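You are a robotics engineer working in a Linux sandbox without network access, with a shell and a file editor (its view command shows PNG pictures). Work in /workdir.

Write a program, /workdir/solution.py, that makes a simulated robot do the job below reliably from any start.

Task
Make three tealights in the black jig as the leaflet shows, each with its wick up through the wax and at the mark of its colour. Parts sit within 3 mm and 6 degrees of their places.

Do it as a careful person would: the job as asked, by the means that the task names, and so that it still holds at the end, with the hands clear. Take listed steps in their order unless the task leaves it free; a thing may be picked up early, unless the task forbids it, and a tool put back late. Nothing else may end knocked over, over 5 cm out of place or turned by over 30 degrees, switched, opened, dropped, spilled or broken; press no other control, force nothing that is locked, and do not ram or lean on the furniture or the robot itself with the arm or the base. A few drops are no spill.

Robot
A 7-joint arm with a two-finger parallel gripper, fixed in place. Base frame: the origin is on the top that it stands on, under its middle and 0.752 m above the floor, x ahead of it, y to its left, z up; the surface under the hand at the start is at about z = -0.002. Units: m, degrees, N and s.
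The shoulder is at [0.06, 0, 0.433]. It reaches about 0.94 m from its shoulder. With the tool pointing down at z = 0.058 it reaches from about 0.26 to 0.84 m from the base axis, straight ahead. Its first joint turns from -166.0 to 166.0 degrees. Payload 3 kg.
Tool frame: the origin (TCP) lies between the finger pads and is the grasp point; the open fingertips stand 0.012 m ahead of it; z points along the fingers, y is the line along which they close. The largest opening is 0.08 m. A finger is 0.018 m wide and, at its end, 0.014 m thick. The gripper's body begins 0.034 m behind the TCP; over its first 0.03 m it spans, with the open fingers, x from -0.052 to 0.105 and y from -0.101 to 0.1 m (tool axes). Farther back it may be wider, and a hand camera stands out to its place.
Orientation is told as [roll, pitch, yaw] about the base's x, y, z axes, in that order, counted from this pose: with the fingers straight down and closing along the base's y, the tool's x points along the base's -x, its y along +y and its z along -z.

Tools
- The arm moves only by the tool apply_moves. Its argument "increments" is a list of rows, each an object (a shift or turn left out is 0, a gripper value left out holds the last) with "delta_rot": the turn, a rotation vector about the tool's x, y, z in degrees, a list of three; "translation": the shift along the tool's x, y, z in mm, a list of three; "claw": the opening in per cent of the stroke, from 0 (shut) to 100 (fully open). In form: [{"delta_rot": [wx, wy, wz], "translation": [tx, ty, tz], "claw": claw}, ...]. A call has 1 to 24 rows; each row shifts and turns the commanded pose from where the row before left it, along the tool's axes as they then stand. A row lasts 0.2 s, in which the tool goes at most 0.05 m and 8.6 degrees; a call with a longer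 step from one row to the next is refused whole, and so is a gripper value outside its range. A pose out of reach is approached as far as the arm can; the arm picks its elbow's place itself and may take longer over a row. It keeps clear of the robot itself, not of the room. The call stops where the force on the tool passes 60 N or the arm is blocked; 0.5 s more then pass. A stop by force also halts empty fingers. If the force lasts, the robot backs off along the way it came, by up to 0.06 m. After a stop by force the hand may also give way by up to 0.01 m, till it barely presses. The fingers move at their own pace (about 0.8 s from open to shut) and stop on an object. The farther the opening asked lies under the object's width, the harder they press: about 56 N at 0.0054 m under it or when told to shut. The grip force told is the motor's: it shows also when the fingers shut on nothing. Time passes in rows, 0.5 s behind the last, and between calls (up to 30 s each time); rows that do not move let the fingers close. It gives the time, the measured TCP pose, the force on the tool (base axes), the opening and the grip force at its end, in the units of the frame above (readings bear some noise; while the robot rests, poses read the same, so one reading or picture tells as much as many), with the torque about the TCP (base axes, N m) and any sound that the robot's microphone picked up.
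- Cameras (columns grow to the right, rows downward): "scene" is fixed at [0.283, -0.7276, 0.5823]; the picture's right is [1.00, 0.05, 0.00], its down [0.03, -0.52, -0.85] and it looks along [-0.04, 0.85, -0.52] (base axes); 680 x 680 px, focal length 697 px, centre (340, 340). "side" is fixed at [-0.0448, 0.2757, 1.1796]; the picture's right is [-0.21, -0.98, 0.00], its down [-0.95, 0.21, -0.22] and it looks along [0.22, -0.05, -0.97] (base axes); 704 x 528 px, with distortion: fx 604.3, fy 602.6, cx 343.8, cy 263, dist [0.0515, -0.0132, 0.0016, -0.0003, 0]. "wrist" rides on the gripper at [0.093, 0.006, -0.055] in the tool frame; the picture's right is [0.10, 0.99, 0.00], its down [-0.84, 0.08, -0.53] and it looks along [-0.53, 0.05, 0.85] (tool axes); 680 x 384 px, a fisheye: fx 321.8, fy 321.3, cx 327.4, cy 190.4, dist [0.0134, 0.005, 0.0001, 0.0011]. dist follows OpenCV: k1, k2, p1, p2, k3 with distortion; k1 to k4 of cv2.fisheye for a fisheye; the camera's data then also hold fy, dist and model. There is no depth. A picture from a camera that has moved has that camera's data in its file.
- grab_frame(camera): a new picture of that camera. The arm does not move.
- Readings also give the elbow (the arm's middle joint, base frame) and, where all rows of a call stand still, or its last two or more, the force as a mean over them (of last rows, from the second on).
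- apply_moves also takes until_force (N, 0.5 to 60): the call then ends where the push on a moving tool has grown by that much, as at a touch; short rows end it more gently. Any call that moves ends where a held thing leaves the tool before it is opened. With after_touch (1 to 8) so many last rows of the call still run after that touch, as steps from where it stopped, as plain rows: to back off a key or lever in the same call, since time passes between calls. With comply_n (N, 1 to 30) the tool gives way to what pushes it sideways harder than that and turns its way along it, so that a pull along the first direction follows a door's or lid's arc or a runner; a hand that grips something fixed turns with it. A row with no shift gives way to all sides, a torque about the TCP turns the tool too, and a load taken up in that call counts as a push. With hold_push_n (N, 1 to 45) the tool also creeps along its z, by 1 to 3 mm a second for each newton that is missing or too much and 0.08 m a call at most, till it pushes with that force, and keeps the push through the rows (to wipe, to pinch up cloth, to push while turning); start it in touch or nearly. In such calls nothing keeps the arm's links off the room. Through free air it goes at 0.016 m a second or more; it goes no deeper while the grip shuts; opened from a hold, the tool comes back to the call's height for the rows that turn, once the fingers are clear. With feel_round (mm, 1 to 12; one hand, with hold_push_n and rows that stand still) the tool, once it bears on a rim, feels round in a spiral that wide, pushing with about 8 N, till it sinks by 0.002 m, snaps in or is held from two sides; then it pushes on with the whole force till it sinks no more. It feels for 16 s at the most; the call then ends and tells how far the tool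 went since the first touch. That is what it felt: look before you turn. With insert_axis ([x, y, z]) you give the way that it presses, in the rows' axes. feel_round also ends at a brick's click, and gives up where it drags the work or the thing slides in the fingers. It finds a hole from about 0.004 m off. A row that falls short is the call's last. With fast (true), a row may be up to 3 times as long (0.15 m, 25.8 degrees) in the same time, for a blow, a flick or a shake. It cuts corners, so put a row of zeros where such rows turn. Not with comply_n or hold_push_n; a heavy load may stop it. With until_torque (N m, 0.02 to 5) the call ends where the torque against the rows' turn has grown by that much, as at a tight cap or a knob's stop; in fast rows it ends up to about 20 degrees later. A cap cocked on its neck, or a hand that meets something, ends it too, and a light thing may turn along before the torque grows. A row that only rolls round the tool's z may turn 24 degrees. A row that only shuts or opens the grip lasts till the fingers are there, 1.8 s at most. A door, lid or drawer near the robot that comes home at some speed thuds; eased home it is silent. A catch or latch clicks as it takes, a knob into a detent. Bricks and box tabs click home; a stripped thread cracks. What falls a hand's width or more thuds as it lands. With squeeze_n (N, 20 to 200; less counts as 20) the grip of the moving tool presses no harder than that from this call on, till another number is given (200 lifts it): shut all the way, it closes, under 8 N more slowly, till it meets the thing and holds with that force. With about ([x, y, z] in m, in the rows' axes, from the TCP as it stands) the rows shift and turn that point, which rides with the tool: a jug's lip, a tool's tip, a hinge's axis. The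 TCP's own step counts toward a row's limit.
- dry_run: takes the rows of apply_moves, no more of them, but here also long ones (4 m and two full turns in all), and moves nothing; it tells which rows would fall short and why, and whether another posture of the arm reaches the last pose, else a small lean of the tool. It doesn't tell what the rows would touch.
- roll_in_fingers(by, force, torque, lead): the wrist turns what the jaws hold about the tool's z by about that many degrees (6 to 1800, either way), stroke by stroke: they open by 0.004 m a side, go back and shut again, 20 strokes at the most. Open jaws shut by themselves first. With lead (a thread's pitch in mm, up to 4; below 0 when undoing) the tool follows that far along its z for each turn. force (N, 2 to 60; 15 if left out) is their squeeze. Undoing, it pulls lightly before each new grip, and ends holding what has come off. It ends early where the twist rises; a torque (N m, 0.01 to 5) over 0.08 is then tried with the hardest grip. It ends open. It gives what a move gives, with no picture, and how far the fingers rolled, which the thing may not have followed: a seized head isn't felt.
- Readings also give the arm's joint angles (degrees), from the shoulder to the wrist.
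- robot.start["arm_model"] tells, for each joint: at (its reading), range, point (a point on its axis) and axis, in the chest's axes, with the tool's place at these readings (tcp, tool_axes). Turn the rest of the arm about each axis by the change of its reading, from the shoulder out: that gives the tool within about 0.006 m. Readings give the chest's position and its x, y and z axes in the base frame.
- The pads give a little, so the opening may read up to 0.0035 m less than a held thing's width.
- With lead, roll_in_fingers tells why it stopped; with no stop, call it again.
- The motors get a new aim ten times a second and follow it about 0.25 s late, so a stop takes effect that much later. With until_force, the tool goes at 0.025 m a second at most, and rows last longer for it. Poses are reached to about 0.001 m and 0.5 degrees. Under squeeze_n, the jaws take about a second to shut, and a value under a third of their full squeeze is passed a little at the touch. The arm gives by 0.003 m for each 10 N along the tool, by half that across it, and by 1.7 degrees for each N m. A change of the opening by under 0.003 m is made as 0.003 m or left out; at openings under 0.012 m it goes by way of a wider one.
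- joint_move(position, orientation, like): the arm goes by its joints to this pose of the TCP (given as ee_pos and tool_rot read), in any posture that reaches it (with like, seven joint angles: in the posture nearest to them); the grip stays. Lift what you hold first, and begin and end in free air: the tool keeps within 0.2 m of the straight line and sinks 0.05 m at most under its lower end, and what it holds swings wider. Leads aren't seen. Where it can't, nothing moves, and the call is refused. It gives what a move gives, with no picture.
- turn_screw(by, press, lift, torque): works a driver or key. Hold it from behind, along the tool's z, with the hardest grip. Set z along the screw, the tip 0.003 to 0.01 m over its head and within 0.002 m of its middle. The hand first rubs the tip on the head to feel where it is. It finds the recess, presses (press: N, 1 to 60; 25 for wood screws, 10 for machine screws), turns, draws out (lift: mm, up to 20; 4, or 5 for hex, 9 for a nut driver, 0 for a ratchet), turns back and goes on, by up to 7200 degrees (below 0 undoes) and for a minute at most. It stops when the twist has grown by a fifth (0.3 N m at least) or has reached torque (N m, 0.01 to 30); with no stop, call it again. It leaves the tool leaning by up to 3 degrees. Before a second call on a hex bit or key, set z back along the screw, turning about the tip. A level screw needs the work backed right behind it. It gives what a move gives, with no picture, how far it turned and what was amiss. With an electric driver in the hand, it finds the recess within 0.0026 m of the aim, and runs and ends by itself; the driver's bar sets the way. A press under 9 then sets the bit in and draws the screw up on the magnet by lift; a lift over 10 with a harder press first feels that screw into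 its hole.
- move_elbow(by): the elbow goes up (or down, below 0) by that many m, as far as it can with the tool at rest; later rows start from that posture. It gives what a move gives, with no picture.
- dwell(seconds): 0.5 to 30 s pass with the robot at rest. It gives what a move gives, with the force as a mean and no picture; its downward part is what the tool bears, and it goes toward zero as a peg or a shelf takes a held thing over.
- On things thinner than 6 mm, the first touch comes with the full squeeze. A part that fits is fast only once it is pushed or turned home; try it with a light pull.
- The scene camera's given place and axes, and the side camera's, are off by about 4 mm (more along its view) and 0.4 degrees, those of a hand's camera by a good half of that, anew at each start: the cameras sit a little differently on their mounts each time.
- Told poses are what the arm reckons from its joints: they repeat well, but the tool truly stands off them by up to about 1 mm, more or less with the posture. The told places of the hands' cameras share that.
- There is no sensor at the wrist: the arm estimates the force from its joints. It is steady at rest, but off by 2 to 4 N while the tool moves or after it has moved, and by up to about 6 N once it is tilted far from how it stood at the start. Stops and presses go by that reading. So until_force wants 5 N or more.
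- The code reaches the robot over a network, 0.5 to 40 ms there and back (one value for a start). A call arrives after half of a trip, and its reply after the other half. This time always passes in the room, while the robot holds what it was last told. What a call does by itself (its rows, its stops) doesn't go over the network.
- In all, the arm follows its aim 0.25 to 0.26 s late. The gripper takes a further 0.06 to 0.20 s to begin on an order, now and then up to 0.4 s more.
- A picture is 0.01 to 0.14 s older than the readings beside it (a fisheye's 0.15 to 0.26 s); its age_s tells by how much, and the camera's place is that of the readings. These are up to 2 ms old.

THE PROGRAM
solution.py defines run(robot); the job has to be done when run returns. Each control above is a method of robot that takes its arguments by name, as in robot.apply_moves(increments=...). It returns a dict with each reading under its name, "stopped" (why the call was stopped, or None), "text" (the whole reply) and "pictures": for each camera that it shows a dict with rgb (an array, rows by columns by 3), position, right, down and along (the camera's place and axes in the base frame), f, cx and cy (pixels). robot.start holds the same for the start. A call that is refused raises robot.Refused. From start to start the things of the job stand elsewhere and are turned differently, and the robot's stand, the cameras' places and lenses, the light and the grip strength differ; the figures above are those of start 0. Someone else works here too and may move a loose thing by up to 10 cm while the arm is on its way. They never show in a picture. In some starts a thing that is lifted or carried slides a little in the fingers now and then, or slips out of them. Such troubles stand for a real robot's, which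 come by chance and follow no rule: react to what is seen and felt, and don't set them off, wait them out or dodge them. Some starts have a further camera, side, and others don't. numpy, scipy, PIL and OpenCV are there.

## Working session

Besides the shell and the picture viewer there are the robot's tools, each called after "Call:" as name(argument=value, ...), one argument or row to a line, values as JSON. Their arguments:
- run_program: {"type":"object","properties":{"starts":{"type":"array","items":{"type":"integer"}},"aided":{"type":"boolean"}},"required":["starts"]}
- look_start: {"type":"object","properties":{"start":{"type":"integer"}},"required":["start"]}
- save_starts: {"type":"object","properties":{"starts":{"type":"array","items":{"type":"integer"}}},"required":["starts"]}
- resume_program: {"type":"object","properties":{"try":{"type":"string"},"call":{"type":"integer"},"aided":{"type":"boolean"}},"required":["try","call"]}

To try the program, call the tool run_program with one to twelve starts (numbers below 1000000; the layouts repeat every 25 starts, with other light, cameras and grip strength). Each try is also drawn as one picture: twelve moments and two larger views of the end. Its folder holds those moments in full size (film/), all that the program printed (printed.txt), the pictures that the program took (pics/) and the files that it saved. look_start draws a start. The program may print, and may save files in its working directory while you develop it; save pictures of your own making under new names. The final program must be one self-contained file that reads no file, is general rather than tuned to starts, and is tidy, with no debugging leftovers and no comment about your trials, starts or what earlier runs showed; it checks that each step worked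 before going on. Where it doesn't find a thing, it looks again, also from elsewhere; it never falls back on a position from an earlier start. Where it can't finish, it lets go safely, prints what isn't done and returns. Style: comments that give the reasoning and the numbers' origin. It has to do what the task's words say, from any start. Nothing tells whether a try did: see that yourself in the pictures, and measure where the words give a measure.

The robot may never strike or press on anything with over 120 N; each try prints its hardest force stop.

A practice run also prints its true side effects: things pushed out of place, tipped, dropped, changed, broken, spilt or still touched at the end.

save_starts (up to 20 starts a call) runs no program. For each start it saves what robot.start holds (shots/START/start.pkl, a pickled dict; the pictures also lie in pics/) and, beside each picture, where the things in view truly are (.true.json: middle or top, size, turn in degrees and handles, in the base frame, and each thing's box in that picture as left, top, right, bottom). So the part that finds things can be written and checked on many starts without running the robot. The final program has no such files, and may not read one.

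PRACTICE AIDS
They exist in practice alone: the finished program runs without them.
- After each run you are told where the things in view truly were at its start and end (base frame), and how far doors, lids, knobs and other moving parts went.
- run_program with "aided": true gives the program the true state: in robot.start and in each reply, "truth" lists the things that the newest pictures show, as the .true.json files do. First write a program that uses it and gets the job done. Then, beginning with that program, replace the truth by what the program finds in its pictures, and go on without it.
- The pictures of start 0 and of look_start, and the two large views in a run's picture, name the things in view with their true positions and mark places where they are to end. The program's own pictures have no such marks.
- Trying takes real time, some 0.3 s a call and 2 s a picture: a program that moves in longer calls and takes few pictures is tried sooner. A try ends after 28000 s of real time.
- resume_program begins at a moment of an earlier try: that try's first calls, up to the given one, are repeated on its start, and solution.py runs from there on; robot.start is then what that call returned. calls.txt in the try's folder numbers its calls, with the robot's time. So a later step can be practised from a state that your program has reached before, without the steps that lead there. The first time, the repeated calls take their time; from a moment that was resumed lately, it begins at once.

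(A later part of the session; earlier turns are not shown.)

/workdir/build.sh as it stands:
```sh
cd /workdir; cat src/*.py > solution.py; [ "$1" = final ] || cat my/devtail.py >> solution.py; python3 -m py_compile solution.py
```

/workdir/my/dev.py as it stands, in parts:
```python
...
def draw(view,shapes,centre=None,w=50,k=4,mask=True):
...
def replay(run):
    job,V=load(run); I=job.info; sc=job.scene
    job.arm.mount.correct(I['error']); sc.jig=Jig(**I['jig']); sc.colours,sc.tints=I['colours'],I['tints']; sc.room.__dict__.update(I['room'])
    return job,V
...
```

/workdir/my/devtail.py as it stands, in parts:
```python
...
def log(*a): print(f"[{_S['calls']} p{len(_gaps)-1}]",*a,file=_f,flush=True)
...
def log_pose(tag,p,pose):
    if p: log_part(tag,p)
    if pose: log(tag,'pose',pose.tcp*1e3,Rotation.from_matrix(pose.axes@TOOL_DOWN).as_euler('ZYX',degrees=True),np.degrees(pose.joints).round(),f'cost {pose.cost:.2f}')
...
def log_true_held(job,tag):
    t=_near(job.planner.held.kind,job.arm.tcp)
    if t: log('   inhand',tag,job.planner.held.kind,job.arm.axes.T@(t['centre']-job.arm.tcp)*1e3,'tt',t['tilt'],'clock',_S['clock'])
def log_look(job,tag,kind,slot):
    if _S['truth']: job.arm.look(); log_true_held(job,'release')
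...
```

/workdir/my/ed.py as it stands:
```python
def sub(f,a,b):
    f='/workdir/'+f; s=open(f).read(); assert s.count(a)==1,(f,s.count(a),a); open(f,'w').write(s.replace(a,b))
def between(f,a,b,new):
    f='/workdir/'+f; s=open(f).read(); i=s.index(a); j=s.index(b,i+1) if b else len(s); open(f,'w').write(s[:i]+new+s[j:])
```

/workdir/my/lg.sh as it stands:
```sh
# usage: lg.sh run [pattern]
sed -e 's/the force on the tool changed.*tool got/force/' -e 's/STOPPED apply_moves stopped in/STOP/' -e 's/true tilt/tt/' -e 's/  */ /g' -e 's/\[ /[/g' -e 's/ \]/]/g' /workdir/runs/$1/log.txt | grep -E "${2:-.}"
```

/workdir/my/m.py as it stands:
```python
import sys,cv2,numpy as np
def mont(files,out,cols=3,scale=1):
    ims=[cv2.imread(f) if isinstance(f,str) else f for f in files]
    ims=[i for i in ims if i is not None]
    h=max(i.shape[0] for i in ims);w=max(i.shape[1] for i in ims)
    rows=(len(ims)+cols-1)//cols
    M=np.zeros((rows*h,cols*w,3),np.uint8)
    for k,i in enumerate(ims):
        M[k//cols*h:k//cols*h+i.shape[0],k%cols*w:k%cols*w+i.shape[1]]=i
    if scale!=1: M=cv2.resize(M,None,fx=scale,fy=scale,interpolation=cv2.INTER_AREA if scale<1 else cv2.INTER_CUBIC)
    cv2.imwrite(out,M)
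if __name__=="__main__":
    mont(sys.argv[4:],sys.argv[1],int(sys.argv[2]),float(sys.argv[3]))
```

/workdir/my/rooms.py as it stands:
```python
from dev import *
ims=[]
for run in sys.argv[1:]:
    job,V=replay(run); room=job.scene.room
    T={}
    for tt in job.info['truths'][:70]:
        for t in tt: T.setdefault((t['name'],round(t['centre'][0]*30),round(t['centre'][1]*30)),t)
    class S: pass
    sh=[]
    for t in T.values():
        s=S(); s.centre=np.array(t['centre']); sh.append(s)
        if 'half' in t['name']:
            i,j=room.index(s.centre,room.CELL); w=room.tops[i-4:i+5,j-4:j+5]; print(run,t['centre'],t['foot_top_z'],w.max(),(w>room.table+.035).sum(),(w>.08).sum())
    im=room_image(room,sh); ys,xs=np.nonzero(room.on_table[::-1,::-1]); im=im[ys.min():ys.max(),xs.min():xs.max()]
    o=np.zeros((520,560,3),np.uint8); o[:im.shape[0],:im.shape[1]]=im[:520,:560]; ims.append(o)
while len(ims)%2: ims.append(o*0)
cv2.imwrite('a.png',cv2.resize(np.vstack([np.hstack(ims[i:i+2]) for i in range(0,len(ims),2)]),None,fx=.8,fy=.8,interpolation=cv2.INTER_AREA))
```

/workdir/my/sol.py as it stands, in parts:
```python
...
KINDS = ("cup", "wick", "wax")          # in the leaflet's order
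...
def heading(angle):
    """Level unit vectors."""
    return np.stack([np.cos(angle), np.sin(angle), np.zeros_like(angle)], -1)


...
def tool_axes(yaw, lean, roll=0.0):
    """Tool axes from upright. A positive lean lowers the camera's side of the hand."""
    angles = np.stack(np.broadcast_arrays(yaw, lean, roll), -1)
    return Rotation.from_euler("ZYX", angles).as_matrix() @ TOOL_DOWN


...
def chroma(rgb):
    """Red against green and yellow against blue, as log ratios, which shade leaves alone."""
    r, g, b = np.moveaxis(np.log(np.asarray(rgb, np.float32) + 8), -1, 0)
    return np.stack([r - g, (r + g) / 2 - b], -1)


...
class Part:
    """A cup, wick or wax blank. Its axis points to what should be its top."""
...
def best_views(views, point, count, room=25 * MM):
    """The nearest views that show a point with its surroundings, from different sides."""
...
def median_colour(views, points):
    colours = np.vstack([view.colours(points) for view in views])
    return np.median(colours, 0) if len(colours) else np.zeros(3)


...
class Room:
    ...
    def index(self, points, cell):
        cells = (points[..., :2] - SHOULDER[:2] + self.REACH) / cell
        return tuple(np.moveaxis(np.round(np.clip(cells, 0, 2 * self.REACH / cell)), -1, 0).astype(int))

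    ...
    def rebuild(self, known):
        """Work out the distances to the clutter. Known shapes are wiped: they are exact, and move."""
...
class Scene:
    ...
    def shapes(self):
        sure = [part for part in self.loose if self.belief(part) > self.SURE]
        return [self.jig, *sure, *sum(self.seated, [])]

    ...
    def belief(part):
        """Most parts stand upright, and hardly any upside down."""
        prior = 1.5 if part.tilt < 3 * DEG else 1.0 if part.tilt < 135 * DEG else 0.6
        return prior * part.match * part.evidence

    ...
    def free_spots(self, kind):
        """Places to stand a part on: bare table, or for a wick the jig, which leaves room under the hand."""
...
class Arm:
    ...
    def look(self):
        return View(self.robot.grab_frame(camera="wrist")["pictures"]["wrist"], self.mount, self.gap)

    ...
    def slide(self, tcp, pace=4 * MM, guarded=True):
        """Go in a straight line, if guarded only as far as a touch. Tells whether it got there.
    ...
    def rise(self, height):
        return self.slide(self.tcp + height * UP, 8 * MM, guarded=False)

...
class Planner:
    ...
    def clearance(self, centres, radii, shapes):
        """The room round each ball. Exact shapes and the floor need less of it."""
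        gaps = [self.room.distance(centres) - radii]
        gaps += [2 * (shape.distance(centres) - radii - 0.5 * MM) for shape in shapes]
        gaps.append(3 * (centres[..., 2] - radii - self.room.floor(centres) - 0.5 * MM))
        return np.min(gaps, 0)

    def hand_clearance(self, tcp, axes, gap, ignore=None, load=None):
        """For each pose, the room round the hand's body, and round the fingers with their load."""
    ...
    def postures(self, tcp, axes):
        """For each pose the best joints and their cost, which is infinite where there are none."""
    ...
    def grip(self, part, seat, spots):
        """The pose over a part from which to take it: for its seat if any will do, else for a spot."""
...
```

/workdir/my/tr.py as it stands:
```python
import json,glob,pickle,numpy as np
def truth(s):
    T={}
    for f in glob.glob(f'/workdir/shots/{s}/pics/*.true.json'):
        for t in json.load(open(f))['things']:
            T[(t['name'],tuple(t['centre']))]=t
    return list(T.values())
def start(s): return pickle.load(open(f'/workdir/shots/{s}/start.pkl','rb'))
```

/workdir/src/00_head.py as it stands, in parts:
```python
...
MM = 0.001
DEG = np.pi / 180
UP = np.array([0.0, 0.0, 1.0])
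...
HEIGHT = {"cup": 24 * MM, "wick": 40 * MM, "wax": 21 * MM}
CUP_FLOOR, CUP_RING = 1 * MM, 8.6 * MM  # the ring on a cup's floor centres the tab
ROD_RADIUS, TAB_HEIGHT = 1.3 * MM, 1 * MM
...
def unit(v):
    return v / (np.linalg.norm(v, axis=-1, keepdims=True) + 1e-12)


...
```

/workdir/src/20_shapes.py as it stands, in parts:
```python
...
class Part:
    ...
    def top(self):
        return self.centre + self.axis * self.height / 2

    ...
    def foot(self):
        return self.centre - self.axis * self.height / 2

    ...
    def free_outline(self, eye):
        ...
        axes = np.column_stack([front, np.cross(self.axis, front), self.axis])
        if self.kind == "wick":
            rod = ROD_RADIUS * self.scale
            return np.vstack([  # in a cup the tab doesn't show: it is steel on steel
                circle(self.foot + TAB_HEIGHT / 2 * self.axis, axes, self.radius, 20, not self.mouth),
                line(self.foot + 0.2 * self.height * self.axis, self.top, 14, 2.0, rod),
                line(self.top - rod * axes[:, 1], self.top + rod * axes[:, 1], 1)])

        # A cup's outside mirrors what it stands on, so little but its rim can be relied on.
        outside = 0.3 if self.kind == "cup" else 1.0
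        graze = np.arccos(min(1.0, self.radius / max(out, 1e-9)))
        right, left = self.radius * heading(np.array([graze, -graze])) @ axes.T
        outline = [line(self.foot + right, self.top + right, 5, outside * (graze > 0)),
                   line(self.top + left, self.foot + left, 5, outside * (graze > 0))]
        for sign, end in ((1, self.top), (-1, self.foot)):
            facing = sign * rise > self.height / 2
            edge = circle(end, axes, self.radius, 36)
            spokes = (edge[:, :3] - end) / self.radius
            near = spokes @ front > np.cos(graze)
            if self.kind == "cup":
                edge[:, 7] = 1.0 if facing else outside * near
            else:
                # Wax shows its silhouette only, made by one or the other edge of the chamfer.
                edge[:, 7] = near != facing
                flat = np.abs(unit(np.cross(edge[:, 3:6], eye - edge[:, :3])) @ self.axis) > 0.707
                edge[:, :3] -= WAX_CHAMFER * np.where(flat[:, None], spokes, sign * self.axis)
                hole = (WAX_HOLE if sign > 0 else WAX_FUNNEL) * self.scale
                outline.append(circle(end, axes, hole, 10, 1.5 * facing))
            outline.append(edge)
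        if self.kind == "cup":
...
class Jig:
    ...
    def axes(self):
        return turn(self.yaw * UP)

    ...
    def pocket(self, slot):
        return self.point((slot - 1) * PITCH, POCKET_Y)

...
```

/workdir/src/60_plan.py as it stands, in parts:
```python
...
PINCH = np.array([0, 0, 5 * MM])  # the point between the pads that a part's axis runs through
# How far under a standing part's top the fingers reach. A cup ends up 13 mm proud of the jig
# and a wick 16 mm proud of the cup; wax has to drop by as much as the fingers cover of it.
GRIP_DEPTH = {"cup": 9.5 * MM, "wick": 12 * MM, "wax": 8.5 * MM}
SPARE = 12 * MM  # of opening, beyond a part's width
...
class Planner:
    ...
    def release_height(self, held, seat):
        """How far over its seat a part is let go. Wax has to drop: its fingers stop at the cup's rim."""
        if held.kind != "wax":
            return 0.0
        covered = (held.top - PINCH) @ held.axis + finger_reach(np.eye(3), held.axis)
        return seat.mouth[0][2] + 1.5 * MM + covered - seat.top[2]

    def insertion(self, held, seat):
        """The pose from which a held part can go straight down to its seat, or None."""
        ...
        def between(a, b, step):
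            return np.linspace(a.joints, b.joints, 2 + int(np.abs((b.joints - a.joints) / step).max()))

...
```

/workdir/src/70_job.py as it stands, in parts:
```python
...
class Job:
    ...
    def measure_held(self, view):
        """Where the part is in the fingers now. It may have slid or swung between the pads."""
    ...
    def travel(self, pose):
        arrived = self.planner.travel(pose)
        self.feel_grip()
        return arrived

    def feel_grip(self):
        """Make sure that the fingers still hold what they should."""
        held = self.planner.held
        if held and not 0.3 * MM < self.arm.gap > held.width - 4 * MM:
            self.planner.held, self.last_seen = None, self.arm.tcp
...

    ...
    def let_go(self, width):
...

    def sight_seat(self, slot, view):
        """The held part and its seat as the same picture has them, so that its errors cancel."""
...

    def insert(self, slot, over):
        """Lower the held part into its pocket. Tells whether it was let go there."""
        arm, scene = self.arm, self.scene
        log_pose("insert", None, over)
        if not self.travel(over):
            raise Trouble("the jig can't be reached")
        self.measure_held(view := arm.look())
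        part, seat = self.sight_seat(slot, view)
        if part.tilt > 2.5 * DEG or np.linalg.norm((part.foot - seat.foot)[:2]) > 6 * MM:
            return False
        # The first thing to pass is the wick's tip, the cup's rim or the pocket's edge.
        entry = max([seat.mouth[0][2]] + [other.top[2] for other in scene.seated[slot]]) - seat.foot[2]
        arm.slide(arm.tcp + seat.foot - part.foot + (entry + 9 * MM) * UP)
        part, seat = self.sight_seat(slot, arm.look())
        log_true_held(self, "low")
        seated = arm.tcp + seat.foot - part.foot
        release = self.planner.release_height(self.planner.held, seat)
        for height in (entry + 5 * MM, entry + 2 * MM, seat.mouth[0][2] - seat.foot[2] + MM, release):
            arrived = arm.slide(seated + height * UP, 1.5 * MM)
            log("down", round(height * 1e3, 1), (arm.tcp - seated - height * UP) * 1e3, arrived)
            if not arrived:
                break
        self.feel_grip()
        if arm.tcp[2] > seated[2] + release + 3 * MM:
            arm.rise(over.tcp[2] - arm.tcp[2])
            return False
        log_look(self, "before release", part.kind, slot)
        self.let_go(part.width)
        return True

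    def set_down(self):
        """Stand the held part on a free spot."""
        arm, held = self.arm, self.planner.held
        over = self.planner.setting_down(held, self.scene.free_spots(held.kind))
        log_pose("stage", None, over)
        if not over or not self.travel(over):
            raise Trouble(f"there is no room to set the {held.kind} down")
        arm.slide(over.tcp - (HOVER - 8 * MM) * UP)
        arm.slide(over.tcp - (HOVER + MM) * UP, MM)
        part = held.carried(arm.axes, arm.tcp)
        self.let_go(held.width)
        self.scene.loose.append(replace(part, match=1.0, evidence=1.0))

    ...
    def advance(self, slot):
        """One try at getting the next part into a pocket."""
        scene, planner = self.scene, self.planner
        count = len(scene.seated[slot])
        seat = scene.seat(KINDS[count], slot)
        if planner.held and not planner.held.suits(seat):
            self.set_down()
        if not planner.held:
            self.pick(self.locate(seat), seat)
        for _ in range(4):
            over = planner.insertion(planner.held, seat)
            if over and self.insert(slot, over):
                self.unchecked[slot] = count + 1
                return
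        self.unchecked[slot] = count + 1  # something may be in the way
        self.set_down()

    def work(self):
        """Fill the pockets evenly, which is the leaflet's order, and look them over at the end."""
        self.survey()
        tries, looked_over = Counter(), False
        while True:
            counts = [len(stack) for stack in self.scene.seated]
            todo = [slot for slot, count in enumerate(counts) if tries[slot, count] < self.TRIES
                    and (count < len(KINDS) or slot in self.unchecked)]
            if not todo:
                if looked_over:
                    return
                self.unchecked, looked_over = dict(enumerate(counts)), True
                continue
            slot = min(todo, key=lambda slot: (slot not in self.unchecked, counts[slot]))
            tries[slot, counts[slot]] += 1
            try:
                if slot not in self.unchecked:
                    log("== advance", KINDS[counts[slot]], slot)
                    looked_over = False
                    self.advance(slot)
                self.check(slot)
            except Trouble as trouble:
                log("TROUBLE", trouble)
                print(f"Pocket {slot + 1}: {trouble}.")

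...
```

```bash
cd /workdir && python3 - <<'E'
import sys; sys.path.insert(0,'my')
from ed import *
between('src/20_shapes.py',"        # A cup's outside mirrors","        graze =",'''        # A cup's outside mirrors what is round it, so its sides and its foot count for less.
        outside = 0.6 if self.kind == "cup" else 1.0
''')
sub('src/20_shapes.py','''                edge[:, 7] = 1.0 if facing else outside * near
''','''                edge[:, 7] = 1.0 if facing else outside / 2 * near
                edge[:, :3] += -CUP_WALL / 2 * spokes if sign > 0 else CUP_FILLET * self.axis
''')
sub('src/00_head.py','''CUP_FLOOR, CUP_RING = 1 * MM, 8.6 * MM  # the ring on a cup's floor centres the tab''','''CUP_WALL, CUP_FLOOR, CUP_FILLET = 0.5 * MM, 1 * MM, 0.65 * MM
CUP_RING = 8.6 * MM                     # on the cup's floor; it centres the tab''')
between('src/70_job.py','    def insert(self','    def set_down','''    def line_up(self, slot):
        """Bring the held part upright over its pocket. Gives it and its seat, or None."""
        planner = self.planner
        for _ in range(3):
            over = planner.insertion(planner.held, self.scene.seat(planner.held.kind, slot))
            log_pose("insert", None, over)
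            if not over or not self.travel(over):
                return None
            self.measure_held(view := self.arm.look())
            part, seat = self.sight_seat(slot, view)
            if part.tilt < 2 * DEG and np.linalg.norm((part.foot - seat.foot)[:2]) < 6 * MM:
                return part, seat
        return None

    def insert(self, slot):
        """Lower the held part into its pocket. Tells whether it was let go there."""
        arm = self.arm
        # One picture is least sure along its line of sight, so after a touch the aim varies that way.
        for lead in (0, 1.3 * MM, -1.3 * MM):
            if not (aim := self.line_up(slot)):
                break
            (part, seat), top = aim, arm.tcp[2]
            # The first thing to pass is the wick's tip, the cup's rim or the pocket's edge.
            mouth = seat.mouth[0][2] - seat.foot[2]
            entry = max([mouth] + [other.top[2] - seat.foot[2] for other in self.scene.seated[slot]])
            arm.slide(arm.tcp + seat.foot - part.foot + (entry + 9 * MM) * UP)
            part, seat = self.sight_seat(slot, arm.look())
            log_true_held(self, "low")
            seated = arm.tcp + seat.foot - part.foot + lead * unit(arm.axes[:, 0] * [1, 1, 0])
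            release = self.planner.release_height(self.planner.held, seat)
            for height in (entry + 5 * MM, entry + 2 * MM, mouth + MM, release):
                arrived = arm.slide(seated + height * UP, 1.5 * MM)
                log("down", round(height * 1e3, 1), (arm.tcp - seated - height * UP) * 1e3, arrived)
                if not arrived:
                    break
            self.feel_grip()
            # Well inside the opening, an early touch means that it has slid down in the fingers.
            if arm.tcp[2] < seated[2] + mouth - 4 * MM:
                log_look(self, "before release", part.kind, slot)
                self.let_go(part.width)
                return True
            arm.rise(top - arm.tcp[2])
            self.feel_grip()
            self.measure_held(arm.look())
        return False

''')
between('src/70_job.py','        for _ in range(4):\n            over = planner.insertion','    def work','''        self.unchecked[slot] = count + 1
        if not self.insert(slot):
            self.set_down()  # for a better grip

''')
sub('src/60_plan.py','''{"cup": 9.5 * MM''','''{"cup": 10.5 * MM''')
sub('src/60_plan.py','ends up 13 mm','ends up 14 mm')
E
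sh build.sh; sed -n '/def advance/,/def work/p' src/70_job.py
```

```text
    def advance(self, slot):
        """One try at getting the next part into a pocket."""
        scene, planner = self.scene, self.planner
        count = len(scene.seated[slot])
        seat = scene.seat(KINDS[count], slot)
        if planner.held and not planner.held.suits(seat):
            self.set_down()
        if not planner.held:
            self.pick(self.locate(seat), seat)
        self.unchecked[slot] = count + 1
        if not self.insert(slot):
            self.set_down()  # for a better grip

    def work(self):
```

Call:
run_program(
  starts=[2,10,16,12],
  aided=true,
)

```text
start 2: the program ran to its end; ended at 1208 s after 801 calls; force stops 0; side effects: none; picture: runs/011_start2/film.png
truly, at the start (base frame, m): wicking jig middle [0.199, 0.465, 0.009], turned 34.0 degrees; steel candle cup middle [0.324, 0.21, 0.018], turned 26.0 degrees; waxed wick middle [0.109, 0.65, 0.026], turned -88.0 degrees; red wax blank middle [0.241, 0.683, 0.017], turned -45.0 degrees; steel candle cup middle [0.13, 0.817, 0.018], turned -86.0 degrees; waxed wick middle [0.243, 0.807, 0.026], turned -69.0 degrees; yellow wax blank middle [0.317, 0.287, 0.014], turned -7.0 degrees; steel candle cup middle [0.319, 0.581, 0.008], turned 96.0 degrees; waxed wick middle [0.304, 0.698, 0.026], turned 73.0 degrees; green wax blank middle [0.147, 0.269, 0.012], turned 94.0 degrees; tealight leaflet middle [0.551, 0.098, 0.129], turned -88.0 degrees; yellow t-shirt middle [0.536, 0.499, 0.042], its own corners (two of the hem, then the upper outer ends) [[0.437, 0.537, -0.002], [0.469, 0.52, -0.002], [0.441, 0.455, 0.027], [0.442, 0.469, 0.001]], the middle of its top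 edge [0.595, 0.48, 0.075], 12% lying open; wax blank board middle [0.298, 0.147, 0.002], turned -88.0 degrees
truly, at the end (base frame, m): wicking jig middle [0.2, 0.465, 0.009], turned 34.0 degrees; steel candle cup middle [0.141, 0.435, 0.022], turned 161.0 degrees; waxed wick middle [0.25, 0.508, 0.031], turned -100.0 degrees; red wax blank middle [0.241, 0.683, 0.017], turned -45.0 degrees; steel candle cup middle [0.251, 0.509, 0.022], turned -97.0 degrees; waxed wick middle [0.196, 0.472, 0.031], turned -35.0 degrees; yellow wax blank middle [0.317, 0.287, 0.014], turned -7.0 degrees; steel candle cup middle [0.196, 0.472, 0.022], turned 164.0 degrees; waxed wick middle [0.142, 0.435, 0.031], turned 59.0 degrees; green wax blank middle [0.147, 0.269, 0.012], turned 94.0 degrees; tealight leaflet middle [0.551, 0.098, 0.129], turned -88.0 degrees; wax blank board middle [0.298, 0.147, 0.002], turned -88.0 degrees; mould half middle [0.352, -0.116, 0.044], turned -88.0 degrees
Pocket 1: no yellow wax was found.
Pocket 1: no yellow wax was found.
CRASH ^^^^
  File "solution.py", line 1679, in call
    if _S['calls']>800: raise RuntimeError('dev abort calls')
                        ^^^^^^^^^^^^^^^^^^^^^^^^^^^^^^^^^^^^^
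RuntimeError: dev abort calls

start 10: the program ran to its end; ended at 761 s after 561 calls; force stops 0; side effects: none; picture: runs/011_start10/film.png
truly, at the start (base frame, m): wicking jig middle [0.332, 0.312, 0.01], turned -118.0 degrees; steel candle cup middle [0.198, 0.018, 0.02], turned 58.0 degrees; waxed wick middle [0.262, 0.497, 0.017], turned -125.0 degrees; red wax blank middle [0.249, 0.763, 0.018], turned 96.0 degrees; steel candle cup middle [0.31, 0.482, 0.017], turned -125.0 degrees; waxed wick middle [0.373, 0.592, 0.027], turned 28.0 degrees; yellow wax blank middle [0.374, 0.699, 0.018], turned -67.0 degrees; steel candle cup middle [0.33, 0.024, 0.02], turned 100.0 degrees; waxed wick middle [0.424, 0.537, 0.027], turned -98.0 degrees; green wax blank middle [0.3, 0.161, 0.018], turned -22.0 degrees; cup and wick board middle [0.32, 0.624, 0.003], turned -114.0 degrees; yellow t-shirt middle [0.574, 0.365, 0.043], its own corners (two of the hem, then the upper outer ends) [[0.482, 0.419, -0.001], [0.511, 0.397, -0.001], [0.473, 0.338, 0.028], [0.476, 0.351, 0.001]], the middle of its top edge [0.63, 0.337, 0.076], 12% lying open
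truly, at the end (base frame, m): wicking jig middle [0.332, 0.312, 0.01], turned -118.0 degrees; steel candle cup middle [0.338, 0.309, 0.024], turned 57.0 degrees; waxed wick middle [0.307, 0.247, 0.033], turned 144.0 degrees; red wax blank middle [0.37, 0.369, 0.024], turned 21.0 degrees; steel candle cup middle [0.37, 0.369, 0.024], turned -158.0 degrees; waxed wick middle [0.338, 0.308, 0.033], turned -123.0 degrees; yellow wax blank middle [0.338, 0.309, 0.024], turned 82.0 degrees; steel candle cup middle [0.307, 0.247, 0.024], turned -163.0 degrees; waxed wick middle [0.37, 0.369, 0.033], turned -126.0 degrees; green wax blank middle [0.307, 0.247, 0.024], turned 24.0 degrees; wax blank board middle [0.276, 0.057, 0.003], turned -98.0 degrees; yellow t-shirt middle [0.574, 0.365, 0.043], its own corners (two of the hem, then the upper outer ends) [[0.482, 0.419, -0.001], [0.511, 0.397, -0.001], [0.473, 0.338, 0.028], [0.476, 0.351, 0.001]], the middle of its top edge [0.63, 0.337, 0.076], 12% lying open
Pocket 1: the cup slipped out of the fingers.
Pocket 2: the cup can't be reached.
All three tealights are made.

start 16: the program ran to its end; ended at 608 s after 452 calls; force stops 0; side effects: none; picture: runs/011_start16/film.png
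truly, at the start (base frame, m): wicking jig middle [0.183, -0.221, 0.008], turned 133.0 degrees; steel candle cup middle [0.352, 0.06, 0.019], turned -81.0 degrees; waxed wick middle [0.27, 0.063, 0.016], turned 82.0 degrees; red wax blank middle [-0.082, -0.312, 0.017], turned -169.0 degrees; steel candle cup middle [0.146, -0.337, 0.019], turned 102.0 degrees; waxed wick middle [0.477, 0.039, 0.026], turned -158.0 degrees; yellow wax blank middle [0.562, -0.042, 0.017], turned -77.0 degrees; steel candle cup middle [0.404, -0.049, 0.019], turned -87.0 degrees; waxed wick middle [0.428, -0.132, 0.026], turned -87.0 degrees; green wax blank middle [-0.06, -0.445, 0.017], turned -112.0 degrees; yellow t-shirt middle [0.461, -0.347, 0.042], its own corners (two of the hem, then the upper outer ends) [[0.425, -0.247, -0.002], [0.433, -0.282, -0.002], [0.366, -0.303, 0.027], [0.377, -0.295, 0.0]], the middle of its top edge [0.485, -0.405, 0.075], 12% lying open; cup and wick board middle [0.459, -0.015, 0.002], turned -139.0 degrees; tealight leaflet middle [0.136, -0.623, 0.129], turned -135.0 degrees; wax blank board middle [-0.007, -0.348, 0.002], turned -130.0 degrees
truly, at the end (base frame, m): wicking jig middle [0.183, -0.221, 0.008], turned 133.0 degrees; steel candle cup middle [0.13, -0.177, 0.023], turned -171.0 degrees; red wax blank middle [0.225, -0.276, 0.023], turned -169.0 degrees; steel candle cup middle [0.178, -0.226, 0.023], turned 86.0 degrees; waxed wick middle [0.178, -0.226, 0.032], turned 125.0 degrees; yellow wax blank middle [0.178, -0.226, 0.023], turned -151.0 degrees; steel candle cup middle [0.225, -0.277, 0.023], turned -147.0 degrees; waxed wick middle [0.224, -0.276, 0.032], turned 154.0 degrees; green wax blank middle [0.13, -0.177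, 0.023], turned -22.0 degrees; yellow t-shirt middle [0.461, -0.347, 0.042], its own corners (two of the hem, then the upper outer ends) [[0.425, -0.247, -0.002], [0.433, -0.282, -0.002], [0.366, -0.303, 0.027], [0.377, -0.295, 0.0]], the middle of its top edge [0.485, -0.405, 0.075], 12% lying open; tealight leaflet middle [0.136, -0.623, 0.129], turned -135.0 degrees; wax blank board middle [-0.007, -0.348, 0.002], turned -130.0 degrees
All three tealights are made.

start 12: the program ran to its end; ended at 465 s after 342 calls; force stops 0; side effects: none; picture: runs/011_start12/film.png
truly, at the start (base frame, m): wicking jig middle [0.321, 0.148, 0.011], turned 82.0 degrees; steel candle cup middle [0.194, 0.529, 0.022], turned 101.0 degrees; waxed wick middle [0.124, 0.382, 0.019], turned -112.0 degrees; red wax blank middle [0.433, -0.184, 0.021], turned -41.0 degrees; steel candle cup middle [0.234, 0.467, 0.022], turned -174.0 degrees; waxed wick middle [0.269, 0.386, 0.03], turned 55.0 degrees; yellow wax blank middle [0.249, -0.128, 0.021], turned 16.0 degrees; steel candle cup middle [0.363, 0.469, 0.022], turned -43.0 degrees; waxed wick middle [0.341, 0.374, 0.03], turned -83.0 degrees; green wax blank middle [0.443, -0.054, 0.021], turned -106.0 degrees; cup and wick board middle [0.281, 0.45, 0.004], turned -89.0 degrees; yellow t-shirt middle [0.563, 0.256, 0.044], its own corners (two of the hem, then the upper outer ends) [[0.463, 0.291, 0.0], [0.495, 0.275, 0.0], [0.469, 0.21, 0.029], [0.469, 0.224, 0.002]], the middle of its top edge [0.623, 0.238, 0.077], 12% lying open; mould half middle [0.533, 0.643, 0.045], turned -109.0 degrees; mould half middle [0.301, 0.712, 0.045], turned -102.0 degrees
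truly, at the end (base frame, m): wicking jig middle [0.321, 0.148, 0.011], turned 82.0 degrees; steel candle cup middle [0.313, 0.149, 0.026], turned -139.0 degrees; waxed wick middle [0.322, 0.22, 0.036], turned -22.0 degrees; red wax blank middle [0.433, -0.184, 0.021], turned -41.0 degrees; steel candle cup middle [0.304, 0.077, 0.026], turned -40.0 degrees; waxed wick middle [0.305, 0.077, 0.036], turned 26.0 degrees; yellow wax blank middle [0.249, -0.128, 0.021], turned 16.0 degrees; steel candle cup middle [0.322, 0.22, 0.026], turned 46.0 degrees; waxed wick middle [0.314, 0.149, 0.036], turned 53.0 degrees; green wax blank middle [0.443, -0.054, 0.021], turned -106.0 degrees; tealight leaflet middle [0.589, -0.117, 0.131], turned -87.0 degrees; wax blank board middle [0.331, -0.123, 0.004], turned -91.0 degrees
Pocket 1: there is no room to grip the wax.
Pocket 1: there is no room to grip the wax.
Pocket 1: there is no room to grip the wax.
Pocket 1: there is no room to grip the wax.
Pocket 1: there is no room to grip the wax.
CRASH nce(slot)
    ~~~~~~~~~~~~^^^^^^
  File "solution.py", line 1689, in _a
    if _tries[k]>5: raise RuntimeError('dev abort')
                    ^^^^^^^^^^^^^^^^^^^^^^^^^^^^^^^
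RuntimeError: dev abort
```

```bash
cd /workdir && sh my/lg.sh 011_start12 | tail -32 | head -14 | cut -c1-150; echo; sh my/lg.sh 011_start2 | grep -E 'update|wax|TROUBLE|REFUSED' | cut -c1-150 | head -24; echo; sh my/lg.sh 011_start10 'TROUBLE|REFUSED|STOP|stage|SOUND|==' | cut -c1-250;  cd my; python3 rooms.py 011_start2 011_start12
```

```text
[326 p114] b16 cup [315.8 -227.6 21.2] tilt 56.9 m0.57 ev28 ERR [11.8 -304.6 -4.8] tt 0
[326 p114] b12 cup [417.8 -251.9 31.6] tilt 56.6 m0.51 ev23 ERR [113.8 -328.9 5.6] tt 0
[326 p114] TROUBLE there is no room to grip the wax
[326 p114] == advance wax 0
[333 p117] update [433.1 -184.5 20.2] 0.14 [115, 116, 117]
[333 p117] b120 red wax [432.4 -184.1 19.6] tilt 0.0 m0.85 ev94 ERR [-0.6 -0.1 -1.4] tt 0
[333 p117] b46 green wax [442.2 -55.7 20.4] tilt 0.0 m0.62 ev49 ERR [-0.8 -1.7 -0.6] tt 0
[333 p117] b12 wick [501.2 -311.7 1.8] tilt 106.2 m0.30 ev38 ERR [196.2 -388.7 -34.2] tt 0
[333 p117] TROUBLE there is no room to grip the wax
[333 p117] == advance wax 0
[342 p120] update [432.4 -184.1 19.6] 0.14 [118, 119, 120]
[342 p120] b118 green wax [443. -52.6 19.3] tilt 0.0 m0.82 ev96 ERR [0. 1.4 -1.7] tt 0
[342 p120] b116 red wax [433. -184.1 20.2] tilt 0.0 m0.85 ev91 ERR [0. -0.1 -0.8] tt 0
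[342 p120] b8 cup [354.4 -224.5 20.1] tilt 134.5 m0.37 ev21 ERR [50.4 -301.5 -5.9] tt 0

[87 p39] update [60. 0. 0.] 0.9 [30, 31, 32]
[87 p39] b63 red wax [316.5 286.7 14.6] tilt 36.2 m0.81 ev77 ERR [-0.5 -0.3 0.6] tt 37
[87 p39] b49 green wax [147. 269.3 13.8] tilt 23.7 m0.72 ev68 ERR [0. 0.3 1.8] tt 24
[93 p42] update [324.7 209. 18.7] 0.14 [40, 41, 42]
[93 p42] b61 red wax [316.8 287.3 14.7] tilt 36.5 m0.80 ev76 ERR [-0.2 0.3 0.7] tt 37
[126 p53] update [239.8 685.8 11.3] 0.14 [51, 52, 53]
[132 p56] update [318.4 579.6 8.6] 0.14 [54, 55, 56]
[165 p67] update [241.2 684.6 13.4] 0.14 [65, 66, 67]
[172 p70] update [130.2 816.5 18.6] 0.14 [68, 69, 70]
[206 p81] update [304. 697.7 26.7] 0.14 [79, 80, 81]
[239 p92] update [242.4 806.4 26.5] 0.14 [90, 91, 92]
[272 p103] update [108.5 649.9 26.] 0.14 [101, 102, 103]
[298 p111] == advance wax 0
[305 p114] update [250.1 508. -3.1] 0.2 [112, 113, 114]
[311 p117] update [250.1 688. -3.1] 0.2 [115, 116, 117]
[311 p117] b9 red wax [448.6 585.5 19.3] tilt 0.0 m0.36 ev16 ERR [207.6 -97.5 2.3] tt 0
[318 p120] update [70.1 508. -3.1] 0.2 [118, 119, 120]
[325 p123] update [250.1 328. -3.1] 0.2 [121, 122, 123]
[325 p123] b70 red wax [316.7 286.6 15.] tilt 38.4 m0.84 ev83 ERR [-0.3 -0.4 1.] tt 37
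[325 p123] b7 red wax [461.9 414.9 9.8] tilt 26.4 m0.37 ev19 ERR [144.9 127.9 -4.2] tt 37
[331 p126] update [70.1 328. -3.1] 0.2 [124, 125, 126]
[331 p126] b54 green wax [147. 268.4 12.9] tilt 23.2 m0.74 ev73 ERR [0. -0.6 0.9] tt 24
[339 p129] update [70.1 688. -3.1] 0.2 [127, 128, 129]
[347 p132] update [430.1 328. -3.1] 0.2 [130, 131, 132]

[82 p38] == advance cup 0
[104 p42] STOP row 6: the held thing left the tool; the commanded pose is now the measured one [0.6, -1.0, 0.1]
[104 p42] TROUBLE the cup slipped out of the fingers
[104 p42] == advance cup 0
[135 p50] STOP row 3: force [1.9, -0.5, 1.0]
[145 p53] STOP row 4: force [0.9, 1.1, 0.7]
[155 p56] STOP row 3: force [0.1, -0.9, 0.9]
[157 p57] stage pose [179.9 369.4 68.6] [60. -5. 0.] [75. 32. -2. 153. -1. -10. 14.] cost 0.32
[160 p57] STOP row 10: force [1.3, -1.7, 2.0]
[169 p60] == advance cup 0
[204 p71] == advance cup 1
[212 p74] REFUSED joint_move it found no way there; nothing moved {'position': [0.20074231199435263, 0.01769470674131113, 0.07979939119970596], 'orientation': [-3.1932769001893708e-12, -22.499999999988983, 165.00000000000125], 'like': [-65.7180835705
[212 p74] TROUBLE the cup can't be reached
[212 p74] == advance cup 1
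[230 p79] REFUSED joint_move it found no way there; nothing moved {'position': [0.21378941409890928, 0.013231125990918358, 0.06609554157450748], 'orientation': [27.771981702703844, -5.879360287818791, 140.86780949479368], 'like': [-4.8626000096592215
[230 p79] stage pose [181.7 373. 70.6] [-120. -25. 0.] [68. 33. 3. 136. 5. 36. -174.] cost 0.42
[246 p82] == advance cup 1
[281 p93] == advance cup 2
[322 p104] == advance wick 0
[358 p115] == advance wick 1
[393 p126] == advance wick 2
[427 p137] == advance wax 0
[463 p148] == advance wax 1
[499 p159] == advance wax 2
011_start2 [0.352, -0.116, 0.044] [-0.003, 0.091] 0.11 24 24
011_start2 [-0.065, 0.649, 0.044] [-0.003, 0.091] 0.11 22 22
011_start12 [0.533, 0.643, 0.045] [-0.002, 0.091] 0.1 27 17
011_start12 [0.301, 0.712, 0.045] [-0.002, 0.091] 0.1 37 24
```

View /workdir/my/a.png

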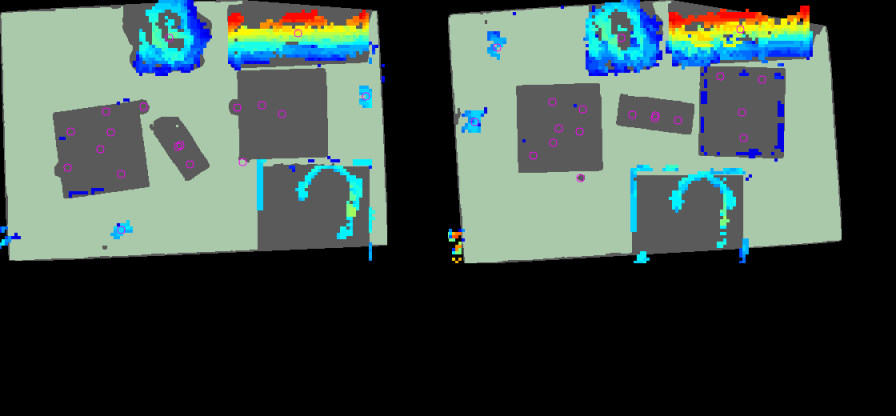

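```bash
cd /workdir/my && cat > t6.py <<'E'
from dev import *
np.set_printoptions(precision=2)
for run in sys.argv[1:]:
    job,V=replay(run); sc=job.scene
    c=lambda t:(t-sc.tints[''])@[1,1j]
    f=lambda z:f"{abs(z):.2f}@{np.degrees(np.angle(z)):.0f}"
    print(run,{k:f(c(t)) for k,t in sc.tints.items() if k},sc.tints['']); out={}
    for tag,n,d in job.info['rec']:
        p=Part(**d)
        if tag.startswith(' ') and p.kind!='wick' and sc.belief(p)>.04:
            T=[t for k in (n,n-1,n-2) for t in job.info['truths'][k] if np.linalg.norm(t['centre']-p.centre)<.006]
            vs=best_views(V[n-2:n+1],p.centre,3) if T and len(out.get(T[0]['name'][:3],[]))<4 else []
            if len(vs)>=2: out.setdefault(T[0]['name'][:3],[]).append(f(c(chroma(median_colour(vs,p.top+.5*p.radius*heading(np.arange(12)*np.pi/6))))))
    print('  ',out)
E
python3 t6.py 011_start2 011_start10 011_start12 011_start16 009_start21 010_start3 010_start14 | tr -d "'"; cat > t7.py <<'E'
from dev import *
job,V=replay('011_start12'); sc=job.scene; pl=job.planner
for s in range(3):
    for k in KINDS[:2]: sc.seated[s].append(sc.seat(k,s))
p=Part('wax',np.array([.433,-.1841,.0202]),UP,sc.jig.scale,'red',(),.85,.09); sc.loose=[p]; sc.room.rebuild(sc.shapes())
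bd=pl.best_descent
def b(*a,**k):
    r=bd(*a,**k); print(len(a[0]),r and round(r.cost,2),end=' | '); return r
pl.best_descent=b
try: pl.grip(p,sc.seat('wax',0),sc.free_spots('wax'))
except Trouble as e: print(e)
i,j=sc.room.index(p.centre,.01); print((sc.room.tops[i-2:i+12,j-8:j+9]*100).astype(int)); print((sc.room.field[i-2:i+12,j,2:12]*1000).astype(int).T)
E
python3 t7.py; cd ..; sh my/lg.sh 011_start10 | awk '/^\[(9[0-9]|1[0-6][0-9]) /' | grep -vE ' b[0-9]|down 1[1-9]|check|update' | cut -c1-140
```

```text
011_start2 {yellow: 0.01@-27, red: 0.84@81, green: 0.37@154} [-0.01  0.  ]
   {ste: [0.03@83, 0.03@62, 0.05@77, 0.05@73], yel: [1.09@79, 1.09@81, 0.89@81, 1.08@81], red: [1.12@26], gre: [0.32@153, 0.39@155, 0.39@152, 0.34@153]}
011_start10 {red: 0.90@26, yellow: 0.79@80, green: 0.30@151} [-0.02  0.  ]
   {red: [1.05@27, 0.66@27], yel: [0.97@81, 0.98@81, 0.91@79, 0.73@78], ste: [0.03@69, 0.05@66, 0.05@70, 0.05@65], gre: [0.35@152, 0.34@149]}
011_start12 {red: 1.00@28, yellow: 1.12@82, green: 0.43@151} [ 0.03 -0.02]
   {ste: [0.02@164, 0.02@106, 0.03@81, 0.04@90], gre: [0.46@151, 0.46@152, 0.46@152], red: [1.16@29, 1.25@28, 1.18@29, 1.24@28]}
011_start16 {red: 0.84@28, yellow: 0.82@79, green: 0.29@152} [-0.   -0.04]
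   {yel: [0.86@79, 1.02@80, 0.96@80], ste: [0.03@76, 0.03@75, 0.03@89], red: [1.01@27], gre: [0.39@152, 0.38@154]}
009_start21 {red: 0.93@18, yellow: 0.86@81, green: 0.42@147} [0.07 0.05]
   {ste: [0.03@101, 0.03@102, 0.04@104, 0.05@73], gre: [0.47@147, 0.45@144, 0.44@145], red: [1.10@17, 1.18@17], yel: [0.99@78, 1.11@77, 1.16@78, 1.17@79]}
010_start3 {red: 0.95@32, yellow: 0.86@84, green: 0.35@158} [0.09 0.08]
   {red: [1.04@33, 0.69@33, 0.88@33], yel: [1.02@84], gre: [0.41@157], ste: [0.03@98, 0.04@101, 0.04@102]}
010_start14 {red: 0.77@20, yellow: 0.62@77, green: 0.28@150} [0.08 0.02]
   {red: [0.93@19, 1.01@19], gre: [0.34@149, 0.37@148, 0.28@150], yel: [0.80@79], ste: [0.03@77, 0.04@59]}
24 None | 24 None | 24 None | 24 None | 24 None | 24 None | 24 None | 24 None | 24 None | 24 None | 24 None | 24 None | there is no room to grip the wax
[[ 1  2  2  0  0  0  0  0  0  0  0  0  0  0  0  0  0]
 [ 1  2  2  0  0  0  0  0  0  0  0  0  0  0  0  0  0]
 [ 1  2  2  1  0  0  0  0  0  0  0  0  0  0  0  0  0]
 [ 2  4  5  5  0  0  0  0  0  0  0  0  0  0  0  0  0]
 [ 2  2  3  4  0  0  0  0  0  0  0  0  4  4  4  0  0]
 [ 1  2  2  2  1  0  0  0  0  0  0  0  2  3  2  2  2]
 [ 0  1  1  1  1  1  0  0  0  0  1  2  1  2  2  2  2]
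 [ 0  5  6  0  0  0  0  0  0  0  0  0  0  0  0  0  1]
 [ 2  1  2  2  2  2  7  7  2  2  1  2  2  2  2  2  2]
 [ 1  1  1  1  1  1  1  8  8  0  0  7  7  8  8  8  8]
 [ 5  5  5  5  5  5  7  8  8  5  6  7  7  7  8  7  8]
 [ 6  6  5  5  5  6  7  8  7  6  6  7  7  7  7  8  7]
 [ 7  7  7  7  8  8  7  8  8  8  8  8  9  9  9 10 10]
 [ 9  9  9  9  9  9  9 10 10  7  7  8  8  9  9  9 18]]
[[56 50 44 41 40 30 20 10  0  0  0  0  0  0]
 [56 50 44 41 40 30 20 10  0  0  0  0  0  0]
 [56 50 44 41 40 30 20 10  0  0  0  0  0  0]
 [57 50 45 42 41 31 22 14 10  0  0  0  0  0]
 [59 53 48 45 41 31 22 14 10  0  0  0  0  0]
 [61 57 53 50 41 31 22 14 10  0  0  0  0  0]
 [65 61 59 51 42 33 24 17 10  0  0  0  0  0]
 [70 67 64 54 45 37 30 22 14 10 10 10 10  0]
 [76 73 67 59 50 43 36 28 22 20 20 20 10  0]
 [83 80 72 64 57 50 42 36 31 30 30 22 14 10]]
[94 p41] grip cup [331. 25.1 19.8] tilt 0.0 m0.56 ev70 ERR [1. 1.1 -0.2] tt 0
[94 p41] grip pose [331.6 25.1 79.1] [0. 7.5 0.] [3. 24. 2. 167. 1. -3. 4.] cost 0.50
[100 p42] pre cup [331. 24.4 19.9] tilt 0.0 m0.45 ev62 ERR [1. 0.4 -0.1] tt 0
[103 p42] gap 37.6 38.03400125303705 [0. 0.2 -1.]
[104 p42] STOP row 6: the held thing left the tool; the commanded pose is now the measured one [0.6, -1.0, 0.1]
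[104 p42] TROUBLE the cup slipped out of the fingers
[104 p42] == advance cup 0
[114 p45] grip cup [309.9 482.6 18.2] tilt 30.1 m0.72 ev82 ERR [-0.1 0.6 1.2] tt 31
[114 p45] grip pose [307.2 476.8 77.] [-114.6 15.1 0.] [61. 40. 2. 133. 1. -7. -184.] cost 0.02
[119 p46] pre cup [309.8 483. 18.1] tilt 30.1 m0.52 ev35 ERR [-0.2 1. 1.1] tt 31
[122 p46] gap 37.400000000000006 38.03400125303705 [0.3 0.2 0.3]
[124 p47] held moved [-0.6 -0.7 -1.1] -12.0 cup [309. 482.2 63.6] tilt 18.1 m0.30 ev8 ERR [1. 5.2 4.6] tt 22
[124 p47] inhand cup [-4.6 0.4 16.9] tt 22 clock 177.6
[124 p47] insert pose [370.5 370.9 91.6] [30. -2.9 0.] [52. 32. -2. 138. -1. 7. 22.] cost 0.10
[127 p48] held moved [-0.2 -0.3 -1.1] 6.8 cup [370.6 369.3 78.6] tilt 7.0 m0.45 ev17 ERR [-5.4 -3.7 3.6] tt 4
[127 p48] inhand cup [-5. -0.6 16.6] tt 4 clock 184.0
[127 p48] sight jig [-0.1 -0.3 -0.6] 0.84
[127 p48] insert pose [368.9 370.4 90.4] [30. -9.7 -0.] [58. 33. -7. 141. -3. -3. 26.] cost 1.13
[129 p49] held moved [-0.4 -0. 0.1] -1.0 cup [370.4 370.1 77.2] tilt 0.9 m0.54 ev25 ERR [-5.6 -3.9 2.2] tt 3
[129 p49] inhand cup [-5.2 -0.5 16.6] tt 3 clock 185.2
[129 p49] sight jig [-0.1 -0.1 -1.] 0.87
[131 p50] sight jig [0.3 0.4 -0.1] 0.84
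[131 p50] inhand low cup [-4.8 -0.8 16.5] tt 3 clock 187.6
[134 p50] down 10.8 [0.4 0.3 1.1] True
[135 p50] STOP row 3: force [1.9, -0.5, 1.0]
[135 p50] down 0.0 [0.3 0.1 11.5] False
[137 p51] held moved [-0.6 -0. 0.] -0.5 cup [370.7 370.5 78.2] tilt 1.4 m0.58 ev29 ERR [-4.3 -3.5 2.2] tt 3
[137 p51] inhand cup [-4.9 -0.2 16.1] tt 3 clock 193.6
[137 p51] insert pose [368.3 370.1 90.5] [30. -8.2 0.] [57. 33. -6. 141. -3. -1. 25.] cost 0.96
[139 p52] held moved [-0.3 0.3 0.2] 0.2 cup [370. 370.5 77.5] tilt 0.1 m0.50 ev22 ERR [-5. -2.5 2.5] tt 2
[139 p52] inhand cup [-5. -0.8 16.5] tt 2 clock 194.6
[139 p52] sight jig [-0. 0.2 -0.6] 0.87
[141 p53] sight jig [-0. -0. -0.5] 0.85
[141 p53] inhand low cup [-4.5 -0.5 16.2] tt 2 clock 197.0
[144 p53] down 10.8 [0.3 0.1 1.] True
[145 p53] STOP row 4: force [0.9, 1.1, 0.7]
[145 p53] down 0.0 [-0.1 -0.2 11.3] False
[147 p54] held moved [-0.4 0. -0.2] -1.0 cup [368.5 369.6 77.9] tilt 0.9 m0.55 ev25 ERR [-4.5 -2.4 1.9] tt 3
[147 p54] inhand cup [-5.1 -0.9 15.7] tt 3 clock 203.0
[147 p54] insert pose [368. 369.6 90.4] [30. -7.4 -0.] [56. 32. -5. 140. -3. 0. 25.] cost 0.93
[149 p55] held moved [-0.4 0.2 0.2] -0.2 cup [370.3 370. 78.2] tilt 0.5 m0.56 ev27 ERR [-3.7 -3. 3.2] tt 2
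[149 p55] inhand cup [-4.8 0.3 16.5] tt 2 clock 204.0
[149 p55] sight jig [0.1 -0.1 -0.1] 0.87
[151 p56] sight jig [0.3 0.2 -0.4] 0.85
[151 p56] inhand low cup [-4.9 -0.6 15.7] tt 2 clock 206.4
[154 p56] down 10.8 [-0. -0.4 1.1] True
[155 p56] STOP row 3: force [0.1, -0.9, 0.9]
[155 p56] down 0.0 [0.2 -0. 11.3] False
[157 p57] held moved [-0.3 0.8 -0.1] -0.1 cup [370.7 370.6 77.9] tilt 0.1 m0.61 ev31 ERR [-4.3 -1.4 1.9] tt 2
[157 p57] inhand cup [-5.1 -0.7 15.3] tt 2 clock 212.2
[157 p57] stage pose [179.9 369.4 68.6] [60. -5. 0.] [75. 32. -2. 153. -1. -10. 14.] cost 0.32
[160 p57] STOP row 10: force [1.3, -1.7, 2.0]
[169 p60] == advance cup 0
```

```bash
cd /workdir/my && cat >> t7.py <<'E'
for yaw in (0,15,-15,90):
  axes=tool_axes(yaw*DEG,0.); tcp=p.top+3.5*MM*UP
  for h in (0,.045):
    c=tcp+h*UP+pl.hand[:,:3]@axes.T; r=pl.clearance(c,pl.hand[:,3],[]); k=r.argmin(); print(yaw,r[k],pl.hand[k],pl.hand_clearance(tcp[None]+h*UP,axes[None],.049,p).ravel())
  print(pl.postures(tcp[None],axes[None]))
job,V=replay('011_start2'); sc=job.scene
vs=best_views(V[:23]+V[33:40],sc.jig.centre,4); print([v.number for v in vs])
cv2.imwrite('a.png',np.hstack([draw(v,[sc.jig],sc.jig.centre,130,1) for v in vs]))
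E
python3 t7.py | tail -16
```

```text
 [70 67 64 54 45 37 30 22 14 10 10 10 10  0]
 [76 73 67 59 50 43 36 28 22 20 20 20 10  0]
 [83 80 72 64 57 50 42 36 31 30 30 22 14 10]]
0 0.007617735788226127 [ 0.    -0.057 -0.052  0.02 ] [ 0.008 -0.014]
0 0.048120698392391206 [-0.042  0.012 -0.068  0.014] [0.048 0.019]
(array([[-0.458,  0.674,  0.   ,  2.51 , -0.   , -0.042, -0.458]]), array([0.]))
15 0.006467995718121528 [ 0.    -0.057 -0.052  0.02 ] [ 0.006 -0.016]
15 0.0475382120013237 [-0.042 -0.012 -0.068  0.014] [0.048 0.02 ]
(array([[-0.458,  0.674,  0.   ,  2.51 , -0.   , -0.042, -0.72 ]]), array([0.]))
-15 0.008671448066830635 [-0.042  0.012 -0.068  0.014] [ 0.009 -0.006]
-15 0.03221026390790939 [ 0.     0.086 -0.052  0.02 ] [0.032 0.023]
(array([[-0.458,  0.674,  0.   ,  2.51 , -0.   , -0.042, -0.197]]), array([0.]))
90 -0.023532004542648793 [ 0.    -0.086 -0.052  0.02 ] [-0.024 -0.008]
90 0.00633744291961193 [ 0.    -0.086 -0.052  0.02 ] [0.006 0.017]
(array([[-0.458,  0.674,  0.   ,  2.51 , -0.   , -0.043, -2.029]]), array([0.]))
[37, 36, 38, 39]
```

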